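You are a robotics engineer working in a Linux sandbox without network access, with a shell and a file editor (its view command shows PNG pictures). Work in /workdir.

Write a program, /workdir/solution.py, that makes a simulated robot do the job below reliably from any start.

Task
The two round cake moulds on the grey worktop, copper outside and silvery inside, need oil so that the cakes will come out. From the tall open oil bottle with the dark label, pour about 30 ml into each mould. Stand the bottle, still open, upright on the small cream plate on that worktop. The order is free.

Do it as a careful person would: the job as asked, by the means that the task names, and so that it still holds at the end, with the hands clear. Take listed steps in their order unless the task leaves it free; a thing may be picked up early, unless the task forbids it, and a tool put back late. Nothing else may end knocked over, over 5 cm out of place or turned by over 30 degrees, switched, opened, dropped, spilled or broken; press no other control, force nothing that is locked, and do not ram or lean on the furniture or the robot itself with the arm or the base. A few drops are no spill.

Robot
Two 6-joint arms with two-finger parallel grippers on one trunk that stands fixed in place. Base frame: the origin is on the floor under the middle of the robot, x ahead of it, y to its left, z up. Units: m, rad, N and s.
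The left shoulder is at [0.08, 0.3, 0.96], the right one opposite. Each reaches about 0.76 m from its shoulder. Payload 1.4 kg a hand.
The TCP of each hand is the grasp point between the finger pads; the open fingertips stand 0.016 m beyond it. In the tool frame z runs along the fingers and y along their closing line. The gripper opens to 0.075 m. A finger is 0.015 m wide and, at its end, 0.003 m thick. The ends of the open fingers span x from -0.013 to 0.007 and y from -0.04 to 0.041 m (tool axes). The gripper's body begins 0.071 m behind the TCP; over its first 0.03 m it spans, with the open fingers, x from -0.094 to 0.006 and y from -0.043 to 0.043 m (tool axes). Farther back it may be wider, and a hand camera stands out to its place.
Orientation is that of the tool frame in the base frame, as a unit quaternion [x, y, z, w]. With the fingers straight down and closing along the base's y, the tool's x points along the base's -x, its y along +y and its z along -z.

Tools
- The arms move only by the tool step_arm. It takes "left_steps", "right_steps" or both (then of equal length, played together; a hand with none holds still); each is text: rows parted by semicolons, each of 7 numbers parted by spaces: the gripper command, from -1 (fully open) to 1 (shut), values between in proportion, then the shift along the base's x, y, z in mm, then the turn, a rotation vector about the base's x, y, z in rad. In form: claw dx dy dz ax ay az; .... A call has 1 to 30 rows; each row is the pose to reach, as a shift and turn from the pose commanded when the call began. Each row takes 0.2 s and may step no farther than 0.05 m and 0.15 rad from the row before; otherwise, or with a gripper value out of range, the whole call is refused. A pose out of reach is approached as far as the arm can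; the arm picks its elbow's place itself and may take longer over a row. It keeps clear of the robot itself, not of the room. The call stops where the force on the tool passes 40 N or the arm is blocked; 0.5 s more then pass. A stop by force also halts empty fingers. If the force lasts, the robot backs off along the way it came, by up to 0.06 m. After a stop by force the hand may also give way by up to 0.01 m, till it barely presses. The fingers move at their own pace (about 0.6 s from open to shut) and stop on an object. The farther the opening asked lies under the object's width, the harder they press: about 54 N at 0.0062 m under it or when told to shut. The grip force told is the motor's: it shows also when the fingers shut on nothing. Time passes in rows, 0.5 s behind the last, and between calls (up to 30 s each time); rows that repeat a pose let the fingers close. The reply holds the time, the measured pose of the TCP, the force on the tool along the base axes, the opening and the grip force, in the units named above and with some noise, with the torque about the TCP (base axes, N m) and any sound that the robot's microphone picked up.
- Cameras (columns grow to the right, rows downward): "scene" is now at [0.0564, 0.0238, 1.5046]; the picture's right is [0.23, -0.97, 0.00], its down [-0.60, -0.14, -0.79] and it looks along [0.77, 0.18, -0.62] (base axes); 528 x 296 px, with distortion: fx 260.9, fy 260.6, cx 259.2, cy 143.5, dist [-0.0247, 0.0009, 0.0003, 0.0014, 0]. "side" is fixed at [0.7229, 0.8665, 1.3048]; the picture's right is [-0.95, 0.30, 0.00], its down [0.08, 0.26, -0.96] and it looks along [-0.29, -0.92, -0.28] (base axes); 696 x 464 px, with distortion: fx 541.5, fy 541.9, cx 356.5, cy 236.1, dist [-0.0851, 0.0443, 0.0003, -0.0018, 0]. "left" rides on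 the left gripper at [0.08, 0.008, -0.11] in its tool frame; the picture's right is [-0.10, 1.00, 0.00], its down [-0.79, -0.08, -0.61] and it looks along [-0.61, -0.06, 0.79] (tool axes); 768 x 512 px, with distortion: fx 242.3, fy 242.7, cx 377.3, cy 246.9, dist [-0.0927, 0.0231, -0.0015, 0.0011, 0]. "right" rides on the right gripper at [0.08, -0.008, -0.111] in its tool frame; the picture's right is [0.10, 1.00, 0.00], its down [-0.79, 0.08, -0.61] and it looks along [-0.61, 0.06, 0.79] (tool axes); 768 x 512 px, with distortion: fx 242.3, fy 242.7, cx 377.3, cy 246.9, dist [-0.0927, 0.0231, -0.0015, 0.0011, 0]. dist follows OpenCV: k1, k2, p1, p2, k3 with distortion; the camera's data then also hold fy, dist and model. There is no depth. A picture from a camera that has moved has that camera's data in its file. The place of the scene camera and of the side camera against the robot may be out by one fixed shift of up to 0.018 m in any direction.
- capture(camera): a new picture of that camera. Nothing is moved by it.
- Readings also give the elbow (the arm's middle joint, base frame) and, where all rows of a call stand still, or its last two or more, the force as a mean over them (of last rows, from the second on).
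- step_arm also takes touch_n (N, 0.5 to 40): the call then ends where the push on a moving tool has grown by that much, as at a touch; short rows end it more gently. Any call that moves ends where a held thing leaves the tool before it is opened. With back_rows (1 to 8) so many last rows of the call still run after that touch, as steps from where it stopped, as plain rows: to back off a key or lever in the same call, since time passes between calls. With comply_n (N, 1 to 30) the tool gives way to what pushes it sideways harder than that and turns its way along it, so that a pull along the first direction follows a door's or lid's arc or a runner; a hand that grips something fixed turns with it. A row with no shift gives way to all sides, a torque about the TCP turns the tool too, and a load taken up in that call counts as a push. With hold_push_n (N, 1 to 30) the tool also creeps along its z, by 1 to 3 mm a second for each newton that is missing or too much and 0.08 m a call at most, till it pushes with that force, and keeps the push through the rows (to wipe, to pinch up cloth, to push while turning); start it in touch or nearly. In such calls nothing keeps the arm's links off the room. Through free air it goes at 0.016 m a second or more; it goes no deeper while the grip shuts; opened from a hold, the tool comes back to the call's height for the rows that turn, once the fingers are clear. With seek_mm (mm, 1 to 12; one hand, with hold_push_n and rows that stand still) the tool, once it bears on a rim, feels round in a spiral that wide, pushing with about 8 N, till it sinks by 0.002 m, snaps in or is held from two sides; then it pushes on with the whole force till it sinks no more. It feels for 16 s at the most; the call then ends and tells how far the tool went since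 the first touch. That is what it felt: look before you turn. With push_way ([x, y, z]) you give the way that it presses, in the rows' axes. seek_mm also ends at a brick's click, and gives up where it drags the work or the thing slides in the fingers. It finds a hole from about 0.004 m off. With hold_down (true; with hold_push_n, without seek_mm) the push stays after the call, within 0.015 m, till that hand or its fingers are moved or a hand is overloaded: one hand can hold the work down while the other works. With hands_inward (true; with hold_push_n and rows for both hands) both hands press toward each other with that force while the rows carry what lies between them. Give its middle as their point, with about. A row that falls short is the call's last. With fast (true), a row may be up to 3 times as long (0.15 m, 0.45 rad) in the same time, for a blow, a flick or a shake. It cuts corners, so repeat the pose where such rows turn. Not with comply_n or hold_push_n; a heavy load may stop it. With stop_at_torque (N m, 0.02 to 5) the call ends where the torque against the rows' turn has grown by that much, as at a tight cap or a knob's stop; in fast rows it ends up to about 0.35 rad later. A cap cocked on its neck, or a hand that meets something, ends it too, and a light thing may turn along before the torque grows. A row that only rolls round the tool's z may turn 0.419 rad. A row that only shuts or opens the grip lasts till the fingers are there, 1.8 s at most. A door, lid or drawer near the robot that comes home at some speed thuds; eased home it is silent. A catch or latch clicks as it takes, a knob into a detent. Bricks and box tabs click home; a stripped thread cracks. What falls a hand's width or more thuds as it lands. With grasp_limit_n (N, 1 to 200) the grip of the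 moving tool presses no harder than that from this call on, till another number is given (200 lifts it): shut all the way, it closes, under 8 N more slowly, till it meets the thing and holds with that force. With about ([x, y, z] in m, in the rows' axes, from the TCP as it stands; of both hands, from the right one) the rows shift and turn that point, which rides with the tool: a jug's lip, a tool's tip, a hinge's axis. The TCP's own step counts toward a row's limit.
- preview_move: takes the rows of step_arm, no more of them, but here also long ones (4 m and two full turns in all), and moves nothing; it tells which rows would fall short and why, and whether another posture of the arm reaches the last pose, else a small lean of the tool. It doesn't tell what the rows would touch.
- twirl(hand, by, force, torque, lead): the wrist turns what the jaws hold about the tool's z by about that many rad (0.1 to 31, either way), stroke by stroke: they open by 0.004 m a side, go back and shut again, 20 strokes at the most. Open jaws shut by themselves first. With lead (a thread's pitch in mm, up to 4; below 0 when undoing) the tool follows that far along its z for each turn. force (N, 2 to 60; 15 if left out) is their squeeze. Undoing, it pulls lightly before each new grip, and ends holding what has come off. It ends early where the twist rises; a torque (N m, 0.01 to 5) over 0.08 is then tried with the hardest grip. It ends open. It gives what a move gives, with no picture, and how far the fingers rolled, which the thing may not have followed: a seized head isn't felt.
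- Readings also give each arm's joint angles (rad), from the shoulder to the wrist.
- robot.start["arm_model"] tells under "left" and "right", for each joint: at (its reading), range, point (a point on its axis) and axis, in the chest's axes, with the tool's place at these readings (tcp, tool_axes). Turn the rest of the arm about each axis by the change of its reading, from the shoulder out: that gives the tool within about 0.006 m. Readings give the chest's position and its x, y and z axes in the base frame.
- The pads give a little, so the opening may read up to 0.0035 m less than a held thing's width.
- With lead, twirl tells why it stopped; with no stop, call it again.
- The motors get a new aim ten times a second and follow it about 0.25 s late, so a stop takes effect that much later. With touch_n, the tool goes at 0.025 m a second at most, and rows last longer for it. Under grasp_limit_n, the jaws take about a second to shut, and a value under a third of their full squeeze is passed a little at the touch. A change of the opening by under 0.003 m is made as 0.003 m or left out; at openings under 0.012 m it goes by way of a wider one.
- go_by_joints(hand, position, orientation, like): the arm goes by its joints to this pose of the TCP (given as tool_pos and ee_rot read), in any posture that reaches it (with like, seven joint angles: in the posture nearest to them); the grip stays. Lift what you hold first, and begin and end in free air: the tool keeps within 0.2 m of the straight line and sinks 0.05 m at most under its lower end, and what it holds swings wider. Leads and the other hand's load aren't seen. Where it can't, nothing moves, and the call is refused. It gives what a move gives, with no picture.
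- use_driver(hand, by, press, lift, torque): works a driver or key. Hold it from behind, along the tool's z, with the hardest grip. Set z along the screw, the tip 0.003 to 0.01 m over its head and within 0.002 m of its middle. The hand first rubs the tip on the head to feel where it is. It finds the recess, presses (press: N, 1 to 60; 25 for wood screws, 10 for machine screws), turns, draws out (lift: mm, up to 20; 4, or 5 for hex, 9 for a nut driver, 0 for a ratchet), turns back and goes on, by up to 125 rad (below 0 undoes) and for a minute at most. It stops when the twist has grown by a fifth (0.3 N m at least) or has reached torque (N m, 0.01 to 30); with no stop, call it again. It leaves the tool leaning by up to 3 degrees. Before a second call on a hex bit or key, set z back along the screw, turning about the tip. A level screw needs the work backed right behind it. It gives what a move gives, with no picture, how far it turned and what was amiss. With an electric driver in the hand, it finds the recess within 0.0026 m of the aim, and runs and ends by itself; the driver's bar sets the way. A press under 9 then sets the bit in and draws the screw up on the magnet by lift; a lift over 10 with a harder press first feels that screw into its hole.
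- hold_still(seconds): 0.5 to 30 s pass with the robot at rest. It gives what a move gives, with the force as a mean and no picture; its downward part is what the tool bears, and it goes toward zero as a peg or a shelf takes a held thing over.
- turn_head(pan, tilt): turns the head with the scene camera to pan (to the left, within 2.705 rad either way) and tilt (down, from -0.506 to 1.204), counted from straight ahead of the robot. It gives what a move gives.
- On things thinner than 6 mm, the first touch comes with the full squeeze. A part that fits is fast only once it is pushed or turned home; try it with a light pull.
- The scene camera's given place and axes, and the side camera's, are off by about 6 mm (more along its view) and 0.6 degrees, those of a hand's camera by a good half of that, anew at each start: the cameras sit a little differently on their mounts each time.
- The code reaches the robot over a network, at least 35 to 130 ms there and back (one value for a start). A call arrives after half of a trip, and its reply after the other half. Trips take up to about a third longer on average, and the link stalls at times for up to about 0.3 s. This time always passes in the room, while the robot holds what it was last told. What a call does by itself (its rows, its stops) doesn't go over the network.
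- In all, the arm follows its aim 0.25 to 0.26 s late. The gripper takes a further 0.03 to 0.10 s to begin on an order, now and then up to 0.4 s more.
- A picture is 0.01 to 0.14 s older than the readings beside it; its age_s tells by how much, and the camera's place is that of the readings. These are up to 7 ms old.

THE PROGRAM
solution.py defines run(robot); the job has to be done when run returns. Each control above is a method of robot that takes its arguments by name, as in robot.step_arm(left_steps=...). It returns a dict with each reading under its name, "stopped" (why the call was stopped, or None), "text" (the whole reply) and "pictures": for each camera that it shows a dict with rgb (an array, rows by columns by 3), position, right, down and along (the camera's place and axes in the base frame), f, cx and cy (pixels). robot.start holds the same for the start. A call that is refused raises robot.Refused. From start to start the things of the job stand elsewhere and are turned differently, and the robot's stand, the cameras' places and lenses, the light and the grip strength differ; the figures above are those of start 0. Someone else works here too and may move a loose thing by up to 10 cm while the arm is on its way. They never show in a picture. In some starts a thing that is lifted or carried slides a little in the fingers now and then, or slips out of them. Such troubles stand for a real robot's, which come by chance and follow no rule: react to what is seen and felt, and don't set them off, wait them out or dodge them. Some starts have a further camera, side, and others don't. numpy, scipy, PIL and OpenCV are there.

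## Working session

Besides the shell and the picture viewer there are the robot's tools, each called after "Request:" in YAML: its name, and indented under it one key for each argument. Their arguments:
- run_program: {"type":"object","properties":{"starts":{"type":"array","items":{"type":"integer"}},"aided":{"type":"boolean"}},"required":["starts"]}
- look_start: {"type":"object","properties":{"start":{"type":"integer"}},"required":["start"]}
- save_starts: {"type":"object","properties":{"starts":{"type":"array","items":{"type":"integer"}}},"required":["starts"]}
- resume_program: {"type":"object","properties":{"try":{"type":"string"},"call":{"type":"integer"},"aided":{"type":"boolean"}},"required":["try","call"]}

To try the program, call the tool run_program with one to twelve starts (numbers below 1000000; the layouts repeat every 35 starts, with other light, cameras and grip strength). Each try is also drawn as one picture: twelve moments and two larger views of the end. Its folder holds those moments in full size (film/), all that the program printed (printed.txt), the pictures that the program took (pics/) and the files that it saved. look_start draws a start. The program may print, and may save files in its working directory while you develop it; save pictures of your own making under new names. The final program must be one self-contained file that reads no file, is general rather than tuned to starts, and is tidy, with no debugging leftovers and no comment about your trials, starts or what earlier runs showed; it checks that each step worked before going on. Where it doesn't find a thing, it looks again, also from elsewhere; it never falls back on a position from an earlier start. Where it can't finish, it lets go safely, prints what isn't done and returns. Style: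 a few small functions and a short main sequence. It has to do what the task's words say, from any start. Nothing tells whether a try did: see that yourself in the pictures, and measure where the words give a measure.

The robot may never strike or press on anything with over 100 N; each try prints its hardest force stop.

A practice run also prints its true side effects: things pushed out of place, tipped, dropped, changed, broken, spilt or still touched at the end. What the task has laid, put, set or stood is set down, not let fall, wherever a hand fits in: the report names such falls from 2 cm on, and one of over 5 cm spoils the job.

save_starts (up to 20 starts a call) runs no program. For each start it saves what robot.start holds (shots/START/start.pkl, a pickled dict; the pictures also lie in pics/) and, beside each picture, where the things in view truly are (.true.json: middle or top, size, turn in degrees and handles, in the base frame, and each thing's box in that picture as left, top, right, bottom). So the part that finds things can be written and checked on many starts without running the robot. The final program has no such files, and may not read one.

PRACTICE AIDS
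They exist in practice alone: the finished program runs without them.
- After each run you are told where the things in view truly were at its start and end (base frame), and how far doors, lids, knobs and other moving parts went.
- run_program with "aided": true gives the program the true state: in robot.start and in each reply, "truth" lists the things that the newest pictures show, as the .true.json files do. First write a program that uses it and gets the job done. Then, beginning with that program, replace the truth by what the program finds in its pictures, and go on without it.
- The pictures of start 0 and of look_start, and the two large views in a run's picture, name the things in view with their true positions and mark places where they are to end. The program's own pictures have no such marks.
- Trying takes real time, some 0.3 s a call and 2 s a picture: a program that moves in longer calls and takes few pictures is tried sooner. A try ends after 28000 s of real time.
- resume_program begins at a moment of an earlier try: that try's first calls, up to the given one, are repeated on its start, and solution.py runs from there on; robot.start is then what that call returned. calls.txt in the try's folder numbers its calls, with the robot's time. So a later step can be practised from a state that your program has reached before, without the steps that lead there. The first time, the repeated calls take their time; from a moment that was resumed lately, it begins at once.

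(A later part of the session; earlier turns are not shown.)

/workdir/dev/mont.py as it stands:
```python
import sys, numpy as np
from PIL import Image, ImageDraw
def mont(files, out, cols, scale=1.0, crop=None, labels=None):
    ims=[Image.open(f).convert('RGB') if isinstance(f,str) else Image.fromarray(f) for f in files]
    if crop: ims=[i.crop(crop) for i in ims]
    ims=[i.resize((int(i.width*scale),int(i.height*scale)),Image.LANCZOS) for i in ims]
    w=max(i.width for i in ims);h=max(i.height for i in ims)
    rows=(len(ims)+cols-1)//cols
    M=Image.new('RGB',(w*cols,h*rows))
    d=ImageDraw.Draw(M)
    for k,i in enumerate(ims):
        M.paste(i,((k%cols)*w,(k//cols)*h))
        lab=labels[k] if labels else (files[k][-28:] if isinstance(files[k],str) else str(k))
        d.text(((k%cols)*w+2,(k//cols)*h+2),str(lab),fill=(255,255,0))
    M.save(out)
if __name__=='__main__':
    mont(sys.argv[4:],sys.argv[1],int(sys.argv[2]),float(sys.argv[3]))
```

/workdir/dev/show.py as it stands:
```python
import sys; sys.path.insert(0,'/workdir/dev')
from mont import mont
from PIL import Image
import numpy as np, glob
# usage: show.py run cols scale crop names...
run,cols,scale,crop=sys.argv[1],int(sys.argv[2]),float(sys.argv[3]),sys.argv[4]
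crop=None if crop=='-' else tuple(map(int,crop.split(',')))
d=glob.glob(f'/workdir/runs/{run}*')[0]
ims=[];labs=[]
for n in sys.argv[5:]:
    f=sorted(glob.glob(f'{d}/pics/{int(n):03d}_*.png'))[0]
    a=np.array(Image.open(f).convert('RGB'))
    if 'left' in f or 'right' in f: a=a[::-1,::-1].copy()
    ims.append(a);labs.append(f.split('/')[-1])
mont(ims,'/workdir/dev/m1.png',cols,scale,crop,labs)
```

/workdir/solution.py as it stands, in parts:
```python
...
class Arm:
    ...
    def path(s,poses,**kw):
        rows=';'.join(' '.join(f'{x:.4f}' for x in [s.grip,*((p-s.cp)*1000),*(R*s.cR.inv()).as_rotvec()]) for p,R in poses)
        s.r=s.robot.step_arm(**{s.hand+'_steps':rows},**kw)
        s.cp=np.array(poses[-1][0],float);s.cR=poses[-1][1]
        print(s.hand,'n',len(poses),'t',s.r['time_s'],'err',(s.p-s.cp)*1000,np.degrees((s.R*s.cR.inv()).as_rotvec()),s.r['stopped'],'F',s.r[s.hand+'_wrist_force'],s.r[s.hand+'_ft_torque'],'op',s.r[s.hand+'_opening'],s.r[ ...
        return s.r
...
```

View /workdir/dev/m1.png

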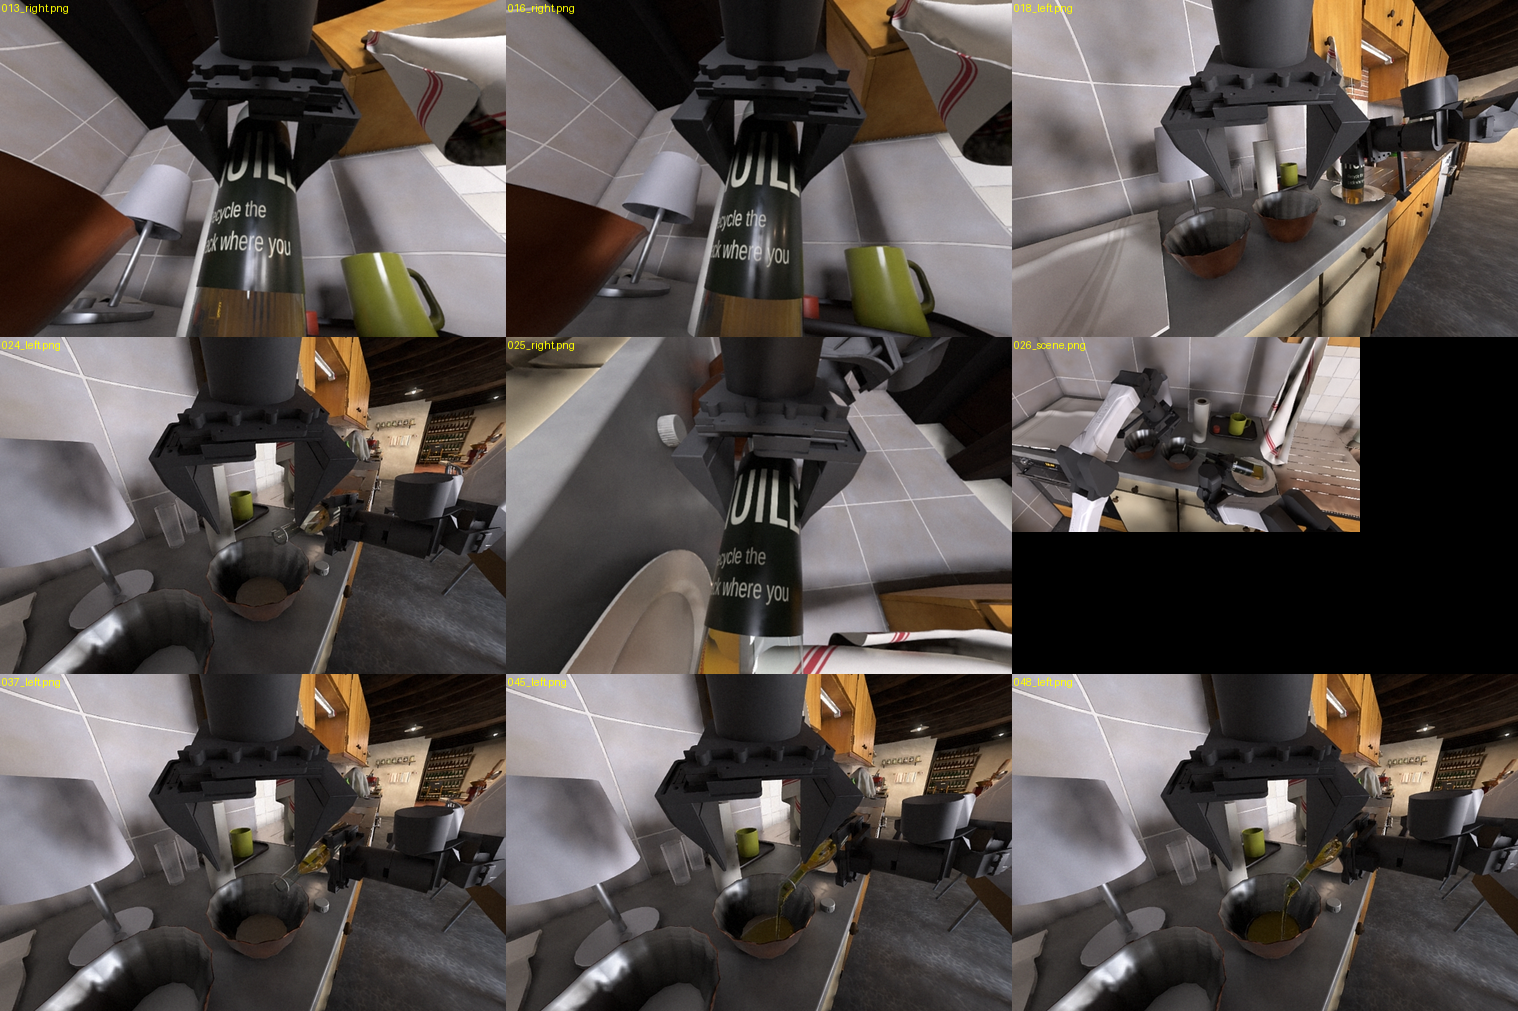

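```bash
cd /workdir && python3 dev/show.py 004 4 1.8 310,230,530,440 34 37 39 41 43 45 48 52
```

```text
(no output)
```

View /workdir/dev/m1.png

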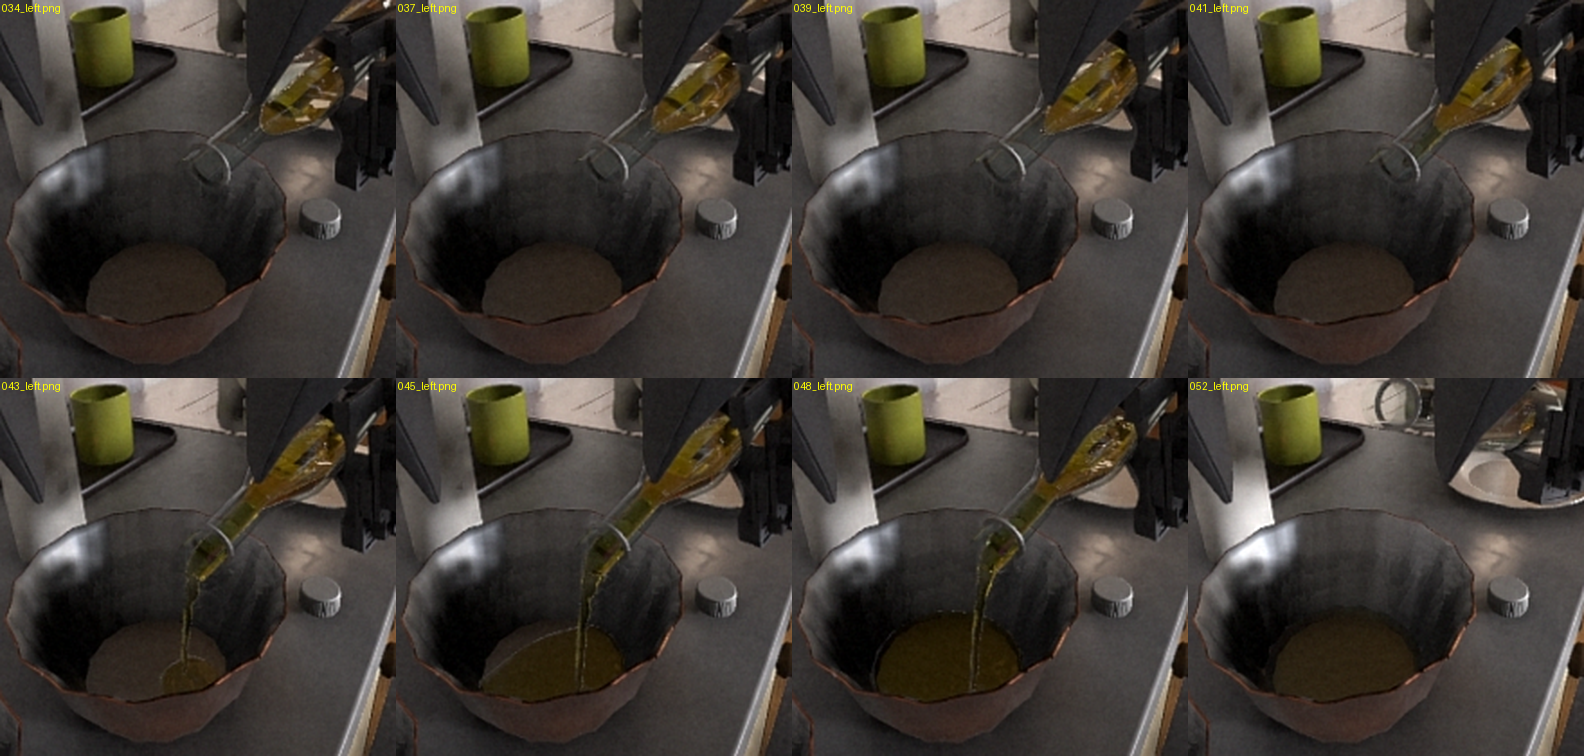

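```bash
cd /workdir && cat > dev/base.py <<'E'
import time, pickle, numpy as np
from scipy.spatial.transform import Rotation as Rot
np.set_printoptions(precision=3,suppress=True,linewidth=160)
UP=np.array([0,0,1.0])
STIFF=np.array([80,80,80,80,40,10,10.0])
LOG=[]
def level(yaw,pitch=0.0,roll=0.0):
    return Rot.from_euler('ZYX',[yaw,pitch,roll])*Rot.from_euler('Y',np.pi/2)
class Arm:
    def __init__(s,robot,hand,grip=-1,load=0.0):
        s.robot=robot;s.hand=hand;s.r=robot.start;s.grip=grip;s.load=load
        st=robot.start if 'arm_model' in robot.start else pickle.load(open('/workdir/shots/0/start.pkl','rb'))
        s.m={k:np.array(v) for k,v in st['arm_model'][hand].items()};s.chest=np.array(st['chest position'])
        if hand+'_tool_pos' not in s.r: s.r=robot.hold_still(seconds=0.5)
        s.goal=(s.p,s.R);s.trim=np.zeros(6);s.cmd=s.command(s.p,s.R,s.load,s.trim)
    @property
    def p(s): return np.array(s.r[s.hand+'_tool_pos'])
    @property
    def R(s): return Rot.from_quat(s.r[s.hand+'_ee_rot'])
    @property
    def q(s): return np.array(s.r[s.hand+'_joint angles'])
    def chain(s,q):
        R,t,A,P=np.eye(3),s.chest,[],[]
        for a,p,turn in zip(s.m['axis'],s.m['point'],Rot.from_rotvec(s.m['axis']*(q-s.m['at'])[:,None]).as_matrix()):
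            A.append(R@a);P.append(R@p+t)
            t=t+R@(p-turn@p);R=R@turn
        tcp=R@s.m['tcp']+t
        return tcp,Rot.from_matrix(R@s.m['tool_axes'].T),np.c_[np.cross(A,tcp-np.array(P)),A].T
    def solve(s,p,R,q=None):
        q=s.q if q is None else q
        for _ in range(30):
            pp,RR,J=s.chain(q);e=np.r_[p-pp,(R*RR.inv()).as_rotvec()]
            if np.abs(e).max()<5e-4: break
            dq=J.T@np.linalg.solve(J@J.T+1e-4*np.eye(6),e)
            q=np.clip(q+dq/max(1,np.abs(dq).max()/0.4),*s.m['range'].T)
        return q,J,np.abs(e).max()
    def command(s,p,R,load,trim):
        d=trim.copy()
        if load:
            q,J,_=s.solve(p,R);d+=J@(J[2]*load/STIFF)
        return p+d[:3],Rot.from_rotvec(d[3:])*R
    def send(s,poses,**kw):
        rows=';'.join(' '.join(f'{x:.5f}' for x in [s.grip,*((p-s.cmd[0])*1000),*(R*s.cmd[1].inv()).as_rotvec()]) for p,R in poses)
        s.r=s.robot.step_arm(**{s.hand+'_steps':rows},**kw)
        s.cmd=poses[-1]
        LOG.append(dict(kind='move',hand=s.hand,cmd=(s.cmd[0],s.cmd[1].as_quat()),load=s.load,r={k:v for k,v in s.r.items() if k!='text'}))
        return s.r
    def error(s): return np.r_[s.goal[0]-s.p,(s.goal[1]*s.R.inv()).as_rotvec()]
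    def move(s,p=None,R=None,v=0.03,w=0.1,n=1,off=(0,0,0),load=None,trim=None,**kw):
        p0,R0=s.goal;R=R0 if R is None else R
        p0=p0+R0.apply(off);p=p0 if p is None else np.array(p,float)
        load=s.load if load is None else load;trim=s.trim if trim is None else trim
        rv=(R*R0.inv()).as_rotvec()
        n=int(max(n,np.ceil(np.linalg.norm(p-p0)/v),np.ceil(np.linalg.norm(rv)/w),np.ceil(abs(load-s.load))))
        P=[]
        for f in np.arange(1,n+1)/n:
            Rk=Rot.from_rotvec(rv*f)*R0
            s.goal=(p0+(p-p0)*f-Rk.apply(off),Rk)
            P.append(s.command(*s.goal,s.load+(load-s.load)*f,s.trim+(trim-s.trim)*f))
        s.load,s.trim=load,trim
        s.send(P,**kw);e=s.error()
        print(s.hand,n,'t',s.r['time_s'],'err',-e[:3]*1000,-np.degrees(e[3:]),s.r['stopped'] or '','F',s.r[s.hand+'_wrist_force'],'op',s.r[s.hand+'_opening'])
    def settle(s,tol=0.003,tries=3):
        for _ in range(tries):
            e=s.error()
            if np.linalg.norm(e[:3])<tol and np.linalg.norm(e[3:])<tol*4: break
            s.move(trim=s.trim+0.8*e)
    def roll(s,angle,w=0.1,n=1,hold=0):
        n=int(max(n,np.ceil(abs(angle)/w)));c=np.array([-0.044,0,0])
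        def turned(pose,a):
            R=pose[1]*Rot.from_rotvec([0,0,a]);return pose[0]+pose[1].apply(c)-R.apply(c),R
        P=[turned(s.cmd,angle*k/n) for k in range(1,n+1)]
        s.goal=turned(s.goal,angle);s.send(P+P[-1:]*hold)
        print('roll t',s.r['time_s'],'tilt %.2f'%s.tilt,s.q)
    @property
    def tilt(s): return np.degrees(np.arccos(-s.R.apply([1,0,0])[2]))
def snap(robot,cam,tag=''):
    r=robot.capture(camera=cam);b=things(r,'oil bottle')
    LOG.append(dict(kind='pic',cam=cam,tag=tag,pic=r['pictures'][cam],truth=r.get('truth')))
    print('  pic',len([l for l in LOG if l['kind']=='pic'])-1,cam,tag,[(t['centre'],t['tilt'],t['foot_top_z']) for t in b]);return r
def dump(name='log.pkl'): pickle.dump(LOG,open(name,'wb'))
def watch(L,target,yaw,pitch,dist,up=0.2):
    R=level(yaw,pitch)
    d=R.apply([-np.sin(up),0,np.cos(up)])
    cam=np.array(target)-dist*d
    p=cam-R.apply([0.08,0.008,-0.11]);print('watch',p,L.solve(p,R)[::2])
    return L.move(p,R)
def things(r,name): return [t for t in r.get('truth',[]) if t['name']==name]
E
cat dev/base.py - > solution.py <<'E'
def run(robot):
    b=np.array(things(robot.start,'oil bottle')[0]['centre']);b[2]=1.02
    m=np.array(sorted(things(robot.start,'copper cake mould'),key=lambda t:t['centre'][1])[0]['centre'])
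    A=Arm(robot,'right');L=Arm(robot,'left')
    A.move([0.33,-0.3,1.0])
    A.move([0.40,-0.3,1.06],level(0))
    L.move([0.33,0.3,1.05])
    L.move([0.36,0.3,1.10],level(-0.5,0.6))
    yaw=0.3;u=np.array([np.cos(yaw),np.sin(yaw),0])
    A.move(b-0.16*u,level(yaw));A.settle();snap(robot,'right','far')
    A.move(b-0.06*u);A.settle();snap(robot,'right','near')
    A.move(b+0.003*u,v=0.015);A.settle();snap(robot,'right','in')
    A.grip=1;A.move(n=5);snap(robot,'right','shut')
    A.move(load=5.6);snap(robot,'right','loaded')
    A.move(A.goal[0]+[0,0,0.04],v=0.015,trim=np.zeros(6));snap(robot,'right','lifted')
    A.move([m[0]-0.04,m[1]-0.21,1.08],level(-0.2));A.settle();snap(robot,'right','up')
    watch(L,[m[0]-0.04,m[1]-0.21,1.03],-1.1,0.5,0.3);snap(robot,'left','up')
    watch(L,[m[0],m[1]-0.06,1.04],-0.35,0.6,0.2)
    lipoff=(-0.208,0,0)
    A.move([m[0],m[1]-0.01,1.07],level(-0.2,0,-1.48),off=lipoff,w=0.08,v=0.02);A.settle()
    snap(robot,'left',85);snap(robot,'right',85)
    for a in(70,60,50,40,30):
        A.roll(np.radians(A.tilt-a),hold=5);snap(robot,'right',a)
    for a in(50,70,85,88,90):
        A.roll(np.radians(A.tilt-a),hold=5);snap(robot,'right',a)
    snap(robot,'left',90)
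    dump()
E
```

```text
(no output)
```

Request:
run_program:
  starts: [0]
  aided: true

```text
start 0: the program ran to its end; ended at 61 s after 53 calls; force stops 0; side effects: oil bottle tipped; oil bottle is still touched; picture: runs/005_start0/film.png
truly, at the start (base frame, m): oil bottle middle [0.66, 0.017, 1.059], turned -83.0 degrees; copper cake mould middle [0.59, 0.33, 0.931], turned -90.0 degrees; copper cake mould middle [0.57, 0.15, 0.931], turned -90.0 degrees; dessert plate middle [0.563, -0.149, 0.901], turned 101.0 degrees; lid middle [0.5, 0.03, 0.898], turned -90.0 degrees; cutlery drawer middle [0.656, 0.342, 0.753], slid to 0.0 (shut 0.0, open 0.359); lamp button middle [0.765, 0.325, 0.908], slid to -0.0 (shut 0.0, open 0.004); utensil drawer middle [0.656, -0.061, 0.753], slid to 0.0 (shut 0.0, open 0.359); tea towel middle [0.696, -0.257, 1.126], its own corners [[0.659, -0.303, 0.891], [0.601, -0.303, 0.951], [0.693, -0.253, 1.495], [0.661, -0.191, 1.111]], 8% lying open; battery table lamp middle [0.809, 0.325, 1.036], turned -90.0 degrees; oven temperature dial middle [0.479, 0.7, 0.764], turned to 0.0 degrees (shut 0.0, open 260.0); kitchen roll middle [0.75, 0.085, 1.002], turned -90.0 degrees
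truly, at the end (base frame, m): oil bottle middle [0.534, -0.024, 1.049], turned 179.0 degrees; copper cake mould middle [0.59, 0.33, 0.931], turned -90.0 degrees; copper cake mould middle [0.57, 0.15, 0.931], turned -90.0 degrees; dessert plate middle [0.54, -0.122, 0.901], turned 73.0 degrees; lid middle [0.5, 0.03, 0.898], turned -90.0 degrees; kitchen roll middle [0.75, 0.085, 1.002], turned -90.0 degrees; tea towel middle [0.696, -0.257, 1.126], its own corners [[0.659, -0.303, 0.891], [0.601, -0.303, 0.951], [0.693, -0.253, 1.495], [0.661, -0.191, 1.111]], 8% lying open; utensil drawer middle [0.656, -0.061, 0.753], slid to 0.0 (shut 0.0, open 0.359); bottle stopper middle [0.825, 0.0, 0.909], turned -90.0 degrees; mug middle [0.856, -0.123, 0.942], turned -70.0 degrees; battery table lamp middle [0.809, 0.325, 1.036], turned -90.0 degrees; lamp button middle [0.765, 0.325, 0.908], slid to -0.0 (shut 0.0, open 0.004); dark tray middle [0.88, -0.09, 0.898], turned -90.0 degrees; tall glass middle [0.9, 0.15, 0.955], turned -90.0 degrees; tall glass middle [0.93, 0.075, 0.955], turned -90.0 degrees; cutlery drawer middle [0.656, 0.342, 0.753], slid to 0.0 (shut 0.0, open 0.359)
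truly, parts that move: cutlery drawer slides from 0 (shut) to 359 (open) mm: 0 at the start, 0 to 0 on the way, 0 at the end; lamp button slides from 0 (shut) to 4 (open) mm: -0 at the start, -0 to -0 on the way, -0 at the end; utensil drawer slides from 0 (shut) to 359 (open) mm: 0 at the start, 0 to 0 on the way, 0 at the end; oven temperature dial turns from 0 (shut) to 260 (open) degrees: 0 at the start, 0 to 0 on the way, 0 at the end
118], 3, [0.947, 1.289])]
watch [0.454 0.072 1.136] (array([ 0.334,  0.145,  0.   ,  1.351,  0.723,  0.917, -0.432]), np.float64(2.1766079399077043e-05))
left 9 t 29.3 err [  5.246   3.721 -19.326] [-0.304 -0.414  0.524]  F [-7.4, 2.3, -6.0] op 0.0751
  pic 7 left up [([0.526, -0.06, 1.118], 3, [0.947, 1.289])]
watch [0.522 0.099 1.122] (array([0.427, 0.272, 0.   , 1.219, 0.682, 1.635, 0.044]), np.float64(0.00025403303299342817))
left 8 t 31.6 err [  5.872   3.069 -17.5  ] [-0.171 -0.861 -0.402]  F [-7.0, 4.3, -6.0] op 0.0751
right 19 t 36.1 err [-1.547 -5.586 17.26 ] [ 2.346 -2.383 -0.886]  F [-3.5, -3.7, -4.8] op 0.0597
right 1 t 36.9 err [-0.947 -3.386 10.46 ] [ 1.886 -1.705 -0.785]  F [-1.8, -3.7, -2.2] op 0.0597
right 1 t 37.6 err [-0.247  2.914 -3.04 ] [-1.138  0.906  0.405]  F [-0.1, -1.2, -4.2] op 0.0597
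right 1 t 38.4 err [ 0.253  3.014 -2.04 ] [-0.999  0.597  0.569]  F [1.2, 1.0, -4.3] op 0.0597
  pic 8 left 85 [([0.532, -0.022, 1.049], 84, [0.995, 1.103])]
  pic 9 right 85 [([0.532, -0.022, 1.049], 84, [0.995, 1.103])]
roll t 40.8 tilt 74.28 [ 0.787  0.55   0.     1.833 -0.747  2.541 -1.243]
  pic 10 right 70 [([0.532, -0.021, 1.033], 73, [0.948, 1.119])]
roll t 43.1 tilt 64.93 [ 0.785  0.562  0.     1.838 -0.691  2.529 -1.019]
  pic 11 right 60 [([0.532, -0.019, 1.015], 63, [0.908, 1.122])]
roll t 45.4 tilt 44.12 [ 0.778  0.543  0.     1.827 -0.789  2.546 -0.763]
  pic 12 right 50 [([0.536, -0.025, 1.045], 42, [0.896, 1.195])]
roll t 47.3 tilt 40.59 [ 0.777  0.536  0.     1.826 -0.796  2.553 -0.714]
  pic 13 right 40 [([0.535, -0.028, 1.051], 39, [0.896, 1.205])]
roll t 49.4 tilt 27.48 [ 0.777  0.532  0.     1.82  -0.808  2.562 -0.503]
  pic 14 right 30 [([0.535, -0.028, 1.057], 26, [0.888, 1.226])]
roll t 51.9 tilt 48.76 [ 0.782  0.539  0.     1.829 -0.787  2.545 -0.845]
  pic 15 right 50 [([0.534, -0.023, 1.047], 47, [0.904, 1.189])]
roll t 54.3 tilt 67.37 [ 0.784  0.539  0.     1.827 -0.806  2.548 -1.187]
  pic 16 right 70 [([0.533, -0.024, 1.051], 65, [0.947, 1.156])]
roll t 56.8 tilt 86.75 [ 0.784  0.539  0.     1.827 -0.785  2.55  -1.504]
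  pic 17 right 85 [([0.534, -0.024, 1.049], 84, [0.996, 1.102])]
roll t 58.7 tilt 88.19 [ 0.784  0.539  0.     1.827 -0.787  2.548 -1.532]
  pic 18 right 88 [([0.534, -0.024, 1.049], 86, [1.001, 1.097])]
roll t 60.6 tilt 90.20 [ 0.784  0.541  0.     1.827 -0.789  2.546 -1.567]
  pic 19 right 90 [([0.534, -0.024, 1.049], 88, [1.007, 1.092])]
  pic 20 left 90 [([0.534, -0.024, 1.049], 88, [1.007, 1.092])]
```

```bash
cd /workdir; ls runs/005_start0; cut -c1-150 runs/005_start0/printed.txt | head -36
cat > dev/lg.py <<'E'
import sys,glob,pickle,numpy as np
sys.path.insert(0,'/workdir/dev')
from mont import mont
def load(run,name='log.pkl'):
    d=glob.glob(f'/workdir/runs/{run}*')[0]
    return pickle.load(open(glob.glob(f'{d}/**/{name}',recursive=True)[0],'rb'))
def pics(run): return [l for l in load(run) if l['kind']=='pic']
if __name__=='__main__':
    run,cols,scale,crop=sys.argv[1],int(sys.argv[2]),float(sys.argv[3]),sys.argv[4]
    crop=None if crop=='-' else tuple(map(int,crop.split(',')))
    P=pics(run);ims=[];labs=[]
    for n in map(int,sys.argv[5:]):
        a=P[n]['pic']['rgb']
        if P[n]['cam'] in('left','right'): a=a[::-1,::-1].copy()
        ims.append(a);labs.append(f"{n} {P[n]['cam']} {P[n]['tag']}")
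    mont(ims,'/workdir/dev/m1.png',cols,scale,crop,labs)
E
python3 dev/lg.py 005 2 1.0 - 7 8 20 5; cp dev/m1.png dev/m2.png; python3 dev/lg.py 005 4 1.4 250,370,530,512 6 14 13 15 11 16 10 9 17 18 19
```

```text
calls.txt
film
film.png
log.pkl
pics
printed.txt
solution.py
right 5 t 1.6 err [-1.2 -0.6 -3.8] [ 0.113  0.803 -0.112]  F [-0.4, 0.2, -3.2] op 0.0751
right 16 t 5.4 err [-0.5 -0.   3.4] [-0.162  0.     0.324]  F [-3.7, 0.2, 2.2] op 0.0751
left 6 t 7.2 err [  7.5  -0.7 -24.2] [-0.111  0.689 -0.227]  F [-1.4, 0.6, -3.7] op 0.0751
left 11 t 10.1 err [  7.   -0.2 -19.7] [ 0.018  0.266 -0.049]  F [3.8, -0.7, 3.4] op 0.0751
right 10 t 12.7 err [-2.146 -2.617 -1.6  ] [ 0.192  0.357 -0.183]  F [-4.7, -2.7, 1.2] op 0.0751
right 1 t 13.5 err [ 0.754 -0.717  0.5  ] [-0.     0.     0.217]  F [-3.3, -2.8, 0.3] op 0.0751
  pic 0 right far [([0.66, 0.017, 1.059], 0, [0.89, 1.228])]
right 4 t 15.0 err [-0.48   0.331  5.3  ] [ 0.361 -0.765  0.297]  F [-8.4, -4.6, 1.0] op 0.0751
right 1 t 15.8 err [0.42  0.431 2.2  ] [ 0.129 -0.308  0.137]  F [-1.5, -0.6, 1.5] op 0.0751
  pic 1 right near [([0.66, 0.017, 1.059], 0, [0.89, 1.228])]
right 5 t 17.4 err [-1.066  1.613  3.2  ] [-0.068 -0.092 -0.035]  F [-8.8, -4.7, 0.0] op 0.0751
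right 1 t 18.2 err [0.234 0.313 0.6  ] [-0.172  0.056  0.045]  F [-5.0, -2.7, 1.1] op 0.0751
  pic 2 right in [([0.66, 0.017, 1.059], 0, [0.89, 1.228])]
right 5 t 20.1 err [ 1.134 -1.487  1.2  ] [-0.388 -0.141 -0.195]  F [-3.5, -1.3, 0.7] op 0.0603
  pic 3 right shut [([0.661, 0.016, 1.059], 1, [0.89, 1.229])]
right 6 t 22.0 err [ 2.234 -0.987  3.6  ] [-0.806  0.452 -0.195]  F [-7.8, -5.4, -4.9] op 0.06
  pic 4 right loaded [([0.662, 0.016, 1.059], 1, [0.89, 1.229])]
right 3 t 23.3 err [ -1.266  -1.887 -33.1  ] [-3.191  4.846 -0.091]  F [0.0, 1.0, -9.5] op 0.0597
  pic 5 right lifted [([0.661, 0.016, 1.06], 4, [0.889, 1.231])]
right 6 t 25.2 err [  1.6   0.6 -17.3] [-2.968  3.72   0.49 ]  F [6.5, 6.1, -4.8] op 0.0597
right 1 t 26.0 err [ 1.4  1.  -4.3] [-0.427  0.613 -0.228]  F [4.0, 3.6, -5.2] op 0.0597
right 1 t 26.8 err [ 0.1 -0.3  0.6] [-0.089 -0.073 -0.147]  F [5.2, 3.5, -4.1] op 0.0597
  pic 6 right up [([0.526, -0.06, 1.118], 3, [0.947, 1.289])]
watch [0.454 0.072 1.136] (array([ 0.334,  0.145,  0.   ,  1.351,  0.723,  0.917, -0.432]), np.float64(2.1766079399077043e-05))
left 9 t 29.3 err [  5.246   3.721 -19.326] [-0.304 -0.414  0.524]  F [-7.4, 2.3, -6.0] op 0.0751
  pic 7 left up [([0.526, -0.06, 1.118], 3, [0.947, 1.289])]
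watch [0.522 0.099 1.122] (array([0.427, 0.272, 0.   , 1.219, 0.682, 1.635, 0.044]), np.float64(0.00025403303299342817))
left 8 t 31.6 err [  5.872   3.069 -17.5  ] [-0.171 -0.861 -0.402]  F [-7.0, 4.3, -6.0] op 0.0751
right 19 t 36.1 err [-1.547 -5.586 17.26 ] [ 2.346 -2.383 -0.886]  F [-3.5, -3.7, -4.8] op 0.0597
right 1 t 36.9 err [-0.947 -3.386 10.46 ] [ 1.886 -1.705 -0.785]  F [-1.8, -3.7, -2.2] op 0.0597
right 1 t 37.6 err [-0.247  2.914 -3.04 ] [-1.138  0.906  0.405]  F [-0.1, -1.2, -4.2] op 0.0597
right 1 t 38.4 err [ 0.253  3.014 -2.04 ] [-0.999  0.597  0.569]  F [1.2, 1.0, -4.3] op 0.0597
  pic 8 left 85 [([0.532, -0.022, 1.049], 84, [0.995, 1.103])]
  pic 9 right 85 [([0.532, -0.022, 1.049], 84, [0.995, 1.103])]
roll t 40.8 tilt 74.28 [ 0.787  0.55   0.     1.833 -0.747  2.541 -1.243]
  pic 10 right 70 [([0.532, -0.021, 1.033], 73, [0.948, 1.119])]
```

View /workdir/dev/m2.png

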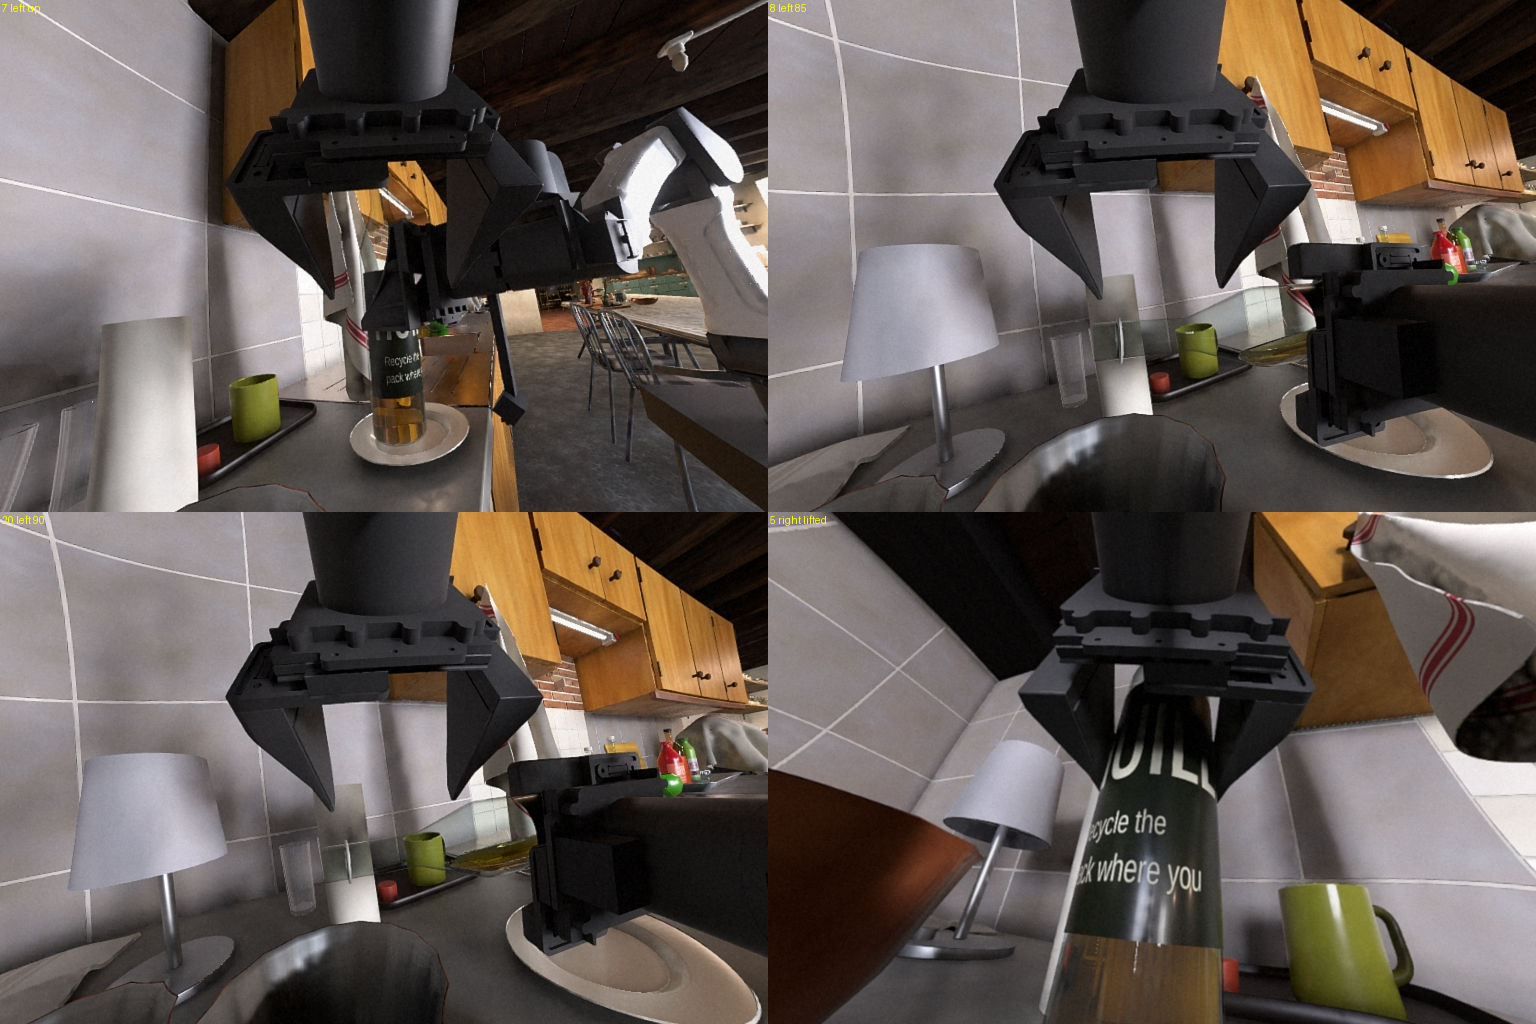

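View /workdir/dev/m1.png

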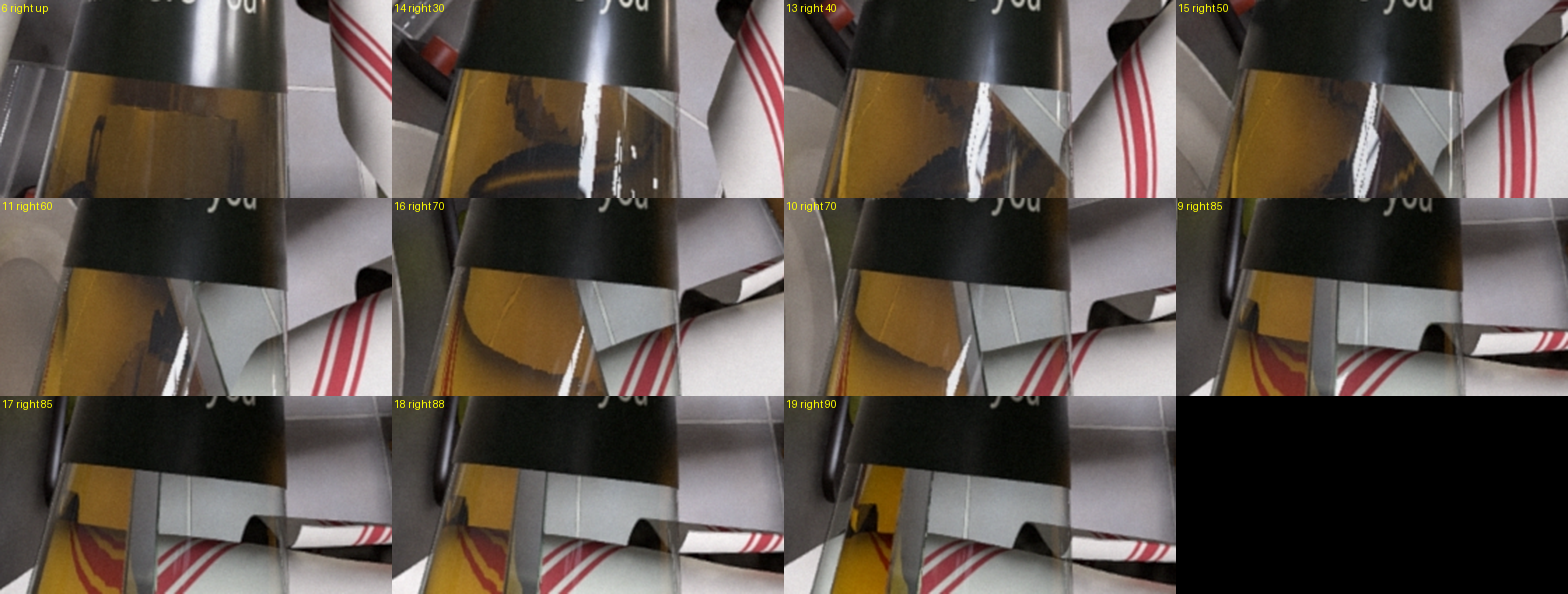

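```bash
cd /workdir && cat > dev/jl.py <<'E'
import sys; sys.path.insert(0,'/workdir/dev')
from lg import *; import kin
from scipy.spatial.transform import Rotation as Rot
np.set_printoptions(precision=1,suppress=True,linewidth=170)
prev=None
for l in load(sys.argv[1]):
    if l['kind']!='move' or l['hand']!='right': continue
    q=np.array(l['r']['right_joint angles'])
    qc,e=kin.ik('right',l['cmd'][0],Rot.from_quat(l['cmd'][1]).as_matrix(),q)
    p,R=kin.fk('right',q)
    J=np.array([(kin.fk('right',q+1e-4*np.eye(7)[i])[0][2]-p[2])/1e-4 for i in kin.IDX])
    print('%5.1f'%l['r']['time_s'],'lag',np.degrees(qc-q)[kin.IDX],'dq',np.degrees(qc-prev)[kin.IDX] if prev is not None else '','lever cm',(J*100)[1:4],'fk-read',(p-l['r']['right_tool_pos'])*1000)
    prev=qc
E
python3 dev/jl.py 005
```

```text
  1.6 lag [ 0.1 -0.5 -0.5  0.2  0.   0. ] dq  lever cm [-24.9 -20.5   4.6] fk-read [ 0.2  0.  -0.2]
  5.4 lag [ 0.2  0.4  0.6 -0.9  0.4  0.2] dq [   0.2  -47.7   66.5 -108.6    0.4    0.4] lever cm [-32.  -48.6 -24. ] fk-read [ 0.2 -0.1 -0.2]
 12.7 lag [ 0.1  0.5 -0.8 -0.1 -0.  -0.4] dq [ 37.4  53.4 -30.8 -22.6  20.2   0. ] lever cm [-49.6 -43.1 -23. ] fk-read [ 0.2 -0.2 -0.1]
 13.5 lag [ 0.3  0.4 -0.6 -0.1  0.4 -0.3] dq [ 0.1  0.4 -0.6 -0.  -0.1 -0.3] lever cm [-50.  -43.2 -23. ] fk-read [ 0.1  0.1 -0.6]
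 15.0 lag [ 0.1  0.8 -0.9  0.7  0.1 -0.2] dq [ -4.3  17.7 -26.6   8.9  -4.3   0. ] lever cm [-59.8 -45.7 -23.5] fk-read [-0.1  0.1 -0.8]
 15.8 lag [ 0.2  0.8 -0.8  0.9  0.4 -0.1] dq [ 0.   0.3 -0.2  0.5  0.3  0.1] lever cm [-59.9 -45.7 -23.4] fk-read [ 0.3 -0.6  0.4]
 17.4 lag [-0.1  1.1 -1.   0.5 -0.  -0.1] dq [ -1.9  12.7 -21.8   9.2  -1.9  -0. ] lever cm [-66.  -47.4 -23.5] fk-read [-0.1 -0.3  0.2]
 18.2 lag [-0.1  1.  -0.7  0.1 -0.  -0. ] dq [-0.2  0.2  0.2 -0.3 -0.2  0.1] lever cm [-66.1 -47.4 -23.5] fk-read [-0.1  0.2  0.5]
 20.1 lag [-0.   1.  -0.7  0.2 -0.   0.3] dq [-0. -0.  0. -0. -0. -0.] lever cm [-66.1 -47.4 -23.5] fk-read [-0.3  0.6  0.4]
 22.0 lag [-0.  -1.1 -2.2 -3.3 -0.2  0.3] dq [-0.  -2.1 -2.7 -1.6 -0.   0. ] lever cm [-66.2 -47.5 -23.5] fk-read [-0.2  0.   0.2]
 23.3 lag [ 0.1 -3.4 -2.9 -5.9  0.   0.3] dq [ 0.1 -3.5 -4.1  7.1  0.   0.1] lever cm [-65.8 -47.6 -23. ] fk-read [ 0.1 -0.1  0.5]
 25.2 lag [ 0.2 -2.8 -0.9 -6.4  0.7 -0.3] dq [ 10.5 -24.4  34.4  -8.5  39.1   0. ] lever cm [-49.3 -40.8 -17.1] fk-read [-0.1 -0.1 -0.1]
 26.0 lag [ 0.1 -2.8 -1.2 -6.   0.4 -0.5] dq [ 0.2 -0.4  0.3 -4.   0.6 -0.4] lever cm [-49.2 -40.9 -17.3] fk-read [-0.2  0.3 -0.3]
 26.8 lag [ 0.1 -2.8 -1.2 -5.9  0.3 -0.4] dq [-0.  -0.5  0.3 -0.5 -0.2 -0.1] lever cm [-49.1 -41.  -17.4] fk-read [-0.1  0.7 -1. ]
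 36.1 lag [ 0.4 -1.  -1.8 -3.5 -0.5 -2.3] dq [  3.2  13.2  -2.2 -10.7   3.1 -86.7] lever cm [-47.5 -34.6 -12.8] fk-read [ 0.1 -0.3 -0.5]
 36.9 lag [ 0.5 -0.6 -1.4 -2.6 -0.9 -2.6] dq [ 0.2  1.   0.4  1.4 -0.5  0.1] lever cm [-47.6 -34.5 -12.8] fk-read [-0.  -0.6 -0.9]
 37.6 lag [ 0.2 -1.1 -1.  -3.7 -0.5 -1.9] dq [ 0.1  0.5  0.3  1.1 -0.5 -0.1] lever cm [-48.1 -34.5 -13. ] fk-read [0.1 0.  0.9]
 38.4 lag [ 0.1 -1.2 -1.  -4.2 -0.2 -1.6] dq [-0.2 -0.1  0.1 -0.9  0.1  0.2] lever cm [-48.1 -34.6 -13.1] fk-read [ 0.2 -0.6  0.2]
 40.8 lag [ 0.  -1.8 -1.5 -6.2  0.1  0.1] dq [-0.  -0.   0.  -0.  -0.  15.9] lever cm [-48.2 -34.4 -13.2] fk-read [-0.1  0.4 -0.2]
 43.1 lag [ 0.1 -2.5 -1.8 -9.4  0.8  1.6] dq [-0.  -0.   0.  -0.  -0.  14.3] lever cm [-48.5 -34.4 -13.4] fk-read [ 0.3 -0.3 -0.4]
 45.4 lag [ 0.5 -1.4 -1.2 -3.8 -0.2  1.8] dq [-0.   0.   0.  -0.  -0.  14.9] lever cm [-49.2 -35.6 -14.2] fk-read [ 0.4 -0.6 -0.4]
 47.3 lag [ 0.6 -1.  -1.1 -3.4 -0.6  3.1] dq [-0.   0.   0.  -0.  -0.   4.1] lever cm [-49.2 -35.7 -14.3] fk-read [ 0.4  0.3 -0.3]
 49.4 lag [ 0.6 -0.8 -0.8 -2.7 -1.1  1.6] dq [-0.   0.   0.  -0.  -0.  10.6] lever cm [-49.8 -36.5 -14.8] fk-read [ 0.1 -0.2 -0.2]
 51.9 lag [ 0.3 -1.2 -1.3 -3.9 -0.1 -1.3] dq [  0.   -0.   -0.    0.    0.  -22.5] lever cm [-49.  -35.4 -14. ] fk-read [ 0.3 -0.7 -0.3]
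 54.3 lag [ 0.2 -1.2 -1.2 -2.8 -0.3 -2.9] dq [  0.    0.   -0.    0.    0.  -21.2] lever cm [-48.3 -34.8 -13.3] fk-read [-0.1  0.3  0.3]
 56.8 lag [ 0.2 -1.2 -1.2 -4.  -0.4 -2.4] dq [  0.    0.   -0.    0.    0.  -17.6] lever cm [-48.  -34.5 -13. ] fk-read [-0.3  0.2  0. ]
 58.7 lag [ 0.2 -1.2 -1.2 -3.9 -0.3 -2. ] dq [ 0.   0.  -0.   0.   0.  -1.2] lever cm [-48.  -34.5 -13.1] fk-read [-0.1  0.2  0.1]
 60.6 lag [ 0.2 -1.3 -1.2 -3.8 -0.2 -1.9] dq [ 0.   0.  -0.   0.   0.  -1.8] lever cm [-48.1 -34.5 -13.1] fk-read [ 0.2  0.4 -0.3]
```

```bash
cd /workdir && sed -i 's/STIFF=np.array(\[80,80,80,80,40,10,10.0\])/STIFF=np.array([80,80,80,80,10,10,10.0])/' dev/base.py && cat > dev/vis.py <<'E'
import cv2, numpy as np
from scipy.spatial.transform import Rotation as Rot
from scipy.optimize import least_squares
UP=np.array([0,0,1.0])
class View:
    def __init__(s,pic):
        s.rgb=np.asarray(pic['rgb']);s.at=np.array(pic['position'],float)
        s.axes=Rot.from_matrix(np.array([pic['right'],pic['down'],pic['along']]).T).as_matrix()
        s.K=np.array([[pic['f'],0,pic['cx']],[0,pic.get('fy',pic['f']),pic['cy']],[0,0,1]])
        s.dist=np.array(pic.get('dist',np.zeros(5)),float)
    def pixels(s,P):
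        c=(np.asarray(P)-s.at)@s.axes
        z=np.maximum(c[...,2],1e-3);x=c[...,0]/z;y=c[...,1]/z
        r=np.minimum(x*x+y*y,9);k1,k2,p1,p2,k3=s.dist
        g=1+r*(k1+r*(k2+r*k3))
        return np.stack([s.K[0,0]*(x*g+2*p1*x*y+p2*(r+2*x*x))+s.K[0,2],s.K[1,1]*(y*g+2*p2*x*y+p1*(r+2*y*y))+s.K[1,2]],-1)
    def rays(s,uv):
        xy=cv2.undistortPointsIter(np.asarray(uv,float).reshape(-1,1,2),s.K,s.dist,None,None,(3,40,1e-4))[:,0]
        d=np.c_[xy,np.ones(len(xy))]@s.axes.T
        return d/np.linalg.norm(d,axis=1,keepdims=True)
    def sample(s,P,img=None):
        uv=s.pixels(P).astype(np.float32)
        img=s.rgb.astype(np.float32) if img is None else img
        return cv2.remap(img,uv[...,0],uv[...,1],cv2.INTER_LINEAR,borderMode=cv2.BORDER_CONSTANT,borderValue=(np.nan,)*3)
def manhattan(v,dbg=False):
    g=cv2.cvtColor(v.rgb,cv2.COLOR_RGB2GRAY)
    seg=cv2.createLineSegmentDetector().detect(g)[0][:,0]
    ln=np.hypot(seg[:,0]-seg[:,2],seg[:,1]-seg[:,3]);seg=seg[ln>25];ln=ln[ln>25]
    a,b=v.rays(seg[:,:2]),v.rays(seg[:,2:]);n=np.cross(a,b);n/=np.linalg.norm(n,axis=1,keepdims=True)
    grid=np.radians(np.arange(-8,8.1,1.0));G=np.stack(np.meshgrid(grid,grid,grid),-1).reshape(-1,3)
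    e=np.abs(np.einsum('gij,nj->gni',Rot.from_rotvec(G).as_matrix(),n)).min(2)
    d=G[np.argmax(np.exp(-(e/0.015)**2)@ln)]
    def res(d):
        m=Rot.from_rotvec(d).apply(n);return np.abs(m).min(1)*np.sqrt(ln/50)
    for sc in(0.01,0.004):
        d=least_squares(res,d,loss='arctan',f_scale=sc).x
    if dbg:
        m=np.abs(Rot.from_rotvec(d).apply(n));im=v.rgb.copy()
        for s_,e_,k in zip(seg,m.min(1),m.argmin(1)):
            cv2.line(im,tuple(s_[:2].astype(int)),tuple(s_[2:].astype(int)),[(255,0,0),(0,255,0),(0,80,255)][k] if e_<0.008 else (255,255,255),2 if e_<0.008 else 1)
        return d,im
    return d
E
cat > dev/t1.py <<'E'
import sys,time; sys.path.insert(0,'/workdir/dev')
from lg import *; from vis import *
np.set_printoptions(precision=2,suppress=True,linewidth=170)
ims=[]
for i,l in enumerate(pics('005')):
    v=View(l['pic']);t=time.time();d,im=manhattan(v,True)
    print(i,l['cam'],l['tag'],np.degrees(d),round(time.time()-t,2))
    if i in(0,6,12,19): ims.append(im[::-1,::-1].copy())
mont(ims,'dev/m1.png',2,0.8)
for s in range(12):
    D=pickle.load(open(f'shots/{s}/start.pkl','rb'))
    print(s,*[np.degrees(manhattan(View(D['pictures'][c]))) for c in('scene','right','left')])
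E
python3 dev/t1.py
```

```text
0 right far [2.18 0.66 0.19] 0.58
1 right near [2.35 0.58 0.06] 0.37
2 right in [2.11 0.64 0.16] 0.36
3 right shut [ 2.06  0.55 -0.21] 0.38
4 right loaded [1.85 0.82 0.31] 0.36
5 right lifted [ 2.2   1.14 -0.38] 0.39
6 right up [ 2.14 -0.78 -0.29] 0.47
7 left up [ 1.61 -2.2  -0.72] 0.42
8 left 85 [ 2.57 -0.98 -1.11] 0.41
9 right 85 [ 2.36 -0.83 -0.21] 0.38
10 right 70 [ 2.05 -0.64 -0.22] 0.34
11 right 60 [ 1.8  -0.07 -0.01] 0.35
12 right 50 [ 1.91 -0.85 -0.12] 0.47
13 right 40 [ 1.77 -0.91 -0.24] 0.44
14 right 30 [ 2.01 -0.88 -0.4 ] 0.44
15 right 50 [ 2.29 -0.83 -0.06] 0.46
16 right 70 [ 2.43 -0.82 -0.16] 0.48
17 right 85 [ 2.18 -0.5  -0.13] 0.38
18 right 88 [ 2.02 -2.72 -0.06] 0.38
19 right 90 [ 2.41 -0.71 -0.29] 0.4
20 left 90 [ 2.5  -0.92 -1.35] 0.4
0 [-0.18  0.74 -0.53] [-0.29 -0.57 -3.39] [ 0.15 -0.8  -2.44]
1 [ 0.37  0.37 -0.36] [-2.19  2.62  1.93] [-1.02 -2.82  0.16]
2 [ 0.18 -0.5  -0.87] [-0.01  0.7  -4.44] [0.36 1.27 2.67]
3 [ 0.2   0.4  -0.32] [-0.6  -2.06 -1.28] [-0.18 -3.01 -0.8 ]
4 [-0.46 -0.1  -0.34] [-1.71 -3.06  4.88] [-2.05 -2.1   1.54]
5 [ 0.53 -0.23  0.38] [2.66 2.12 1.23] [ 0.85 -3.65  1.15]
6 [-0.17 -0.36 -0.24] [-1.32  1.03 -1.39] [-2.21 -1.37  2.12]
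7 [ 0.25 -0.43  0.04] [-2.51  0.82  4.17] [ 1.44 -0.42 -1.42]
8 [ 0.46 -0.46 -0.46] [-1.02  1.17 -5.47] [ 1.98 -3.37 -1.11]
9 [0.04 0.03 0.61] [0.55 4.8  0.95] [ 1.28 -4.02 -1.46]
10 [ 0.22 -0.01 -0.02] [-0.21 -0.23 -0.59] [ 1.89 -1.43  0.08]
11 [-0.29  0.16 -0.32] [ 1.45 -3.12 -2.41] [ 0.54  3.3  -0.83]
```

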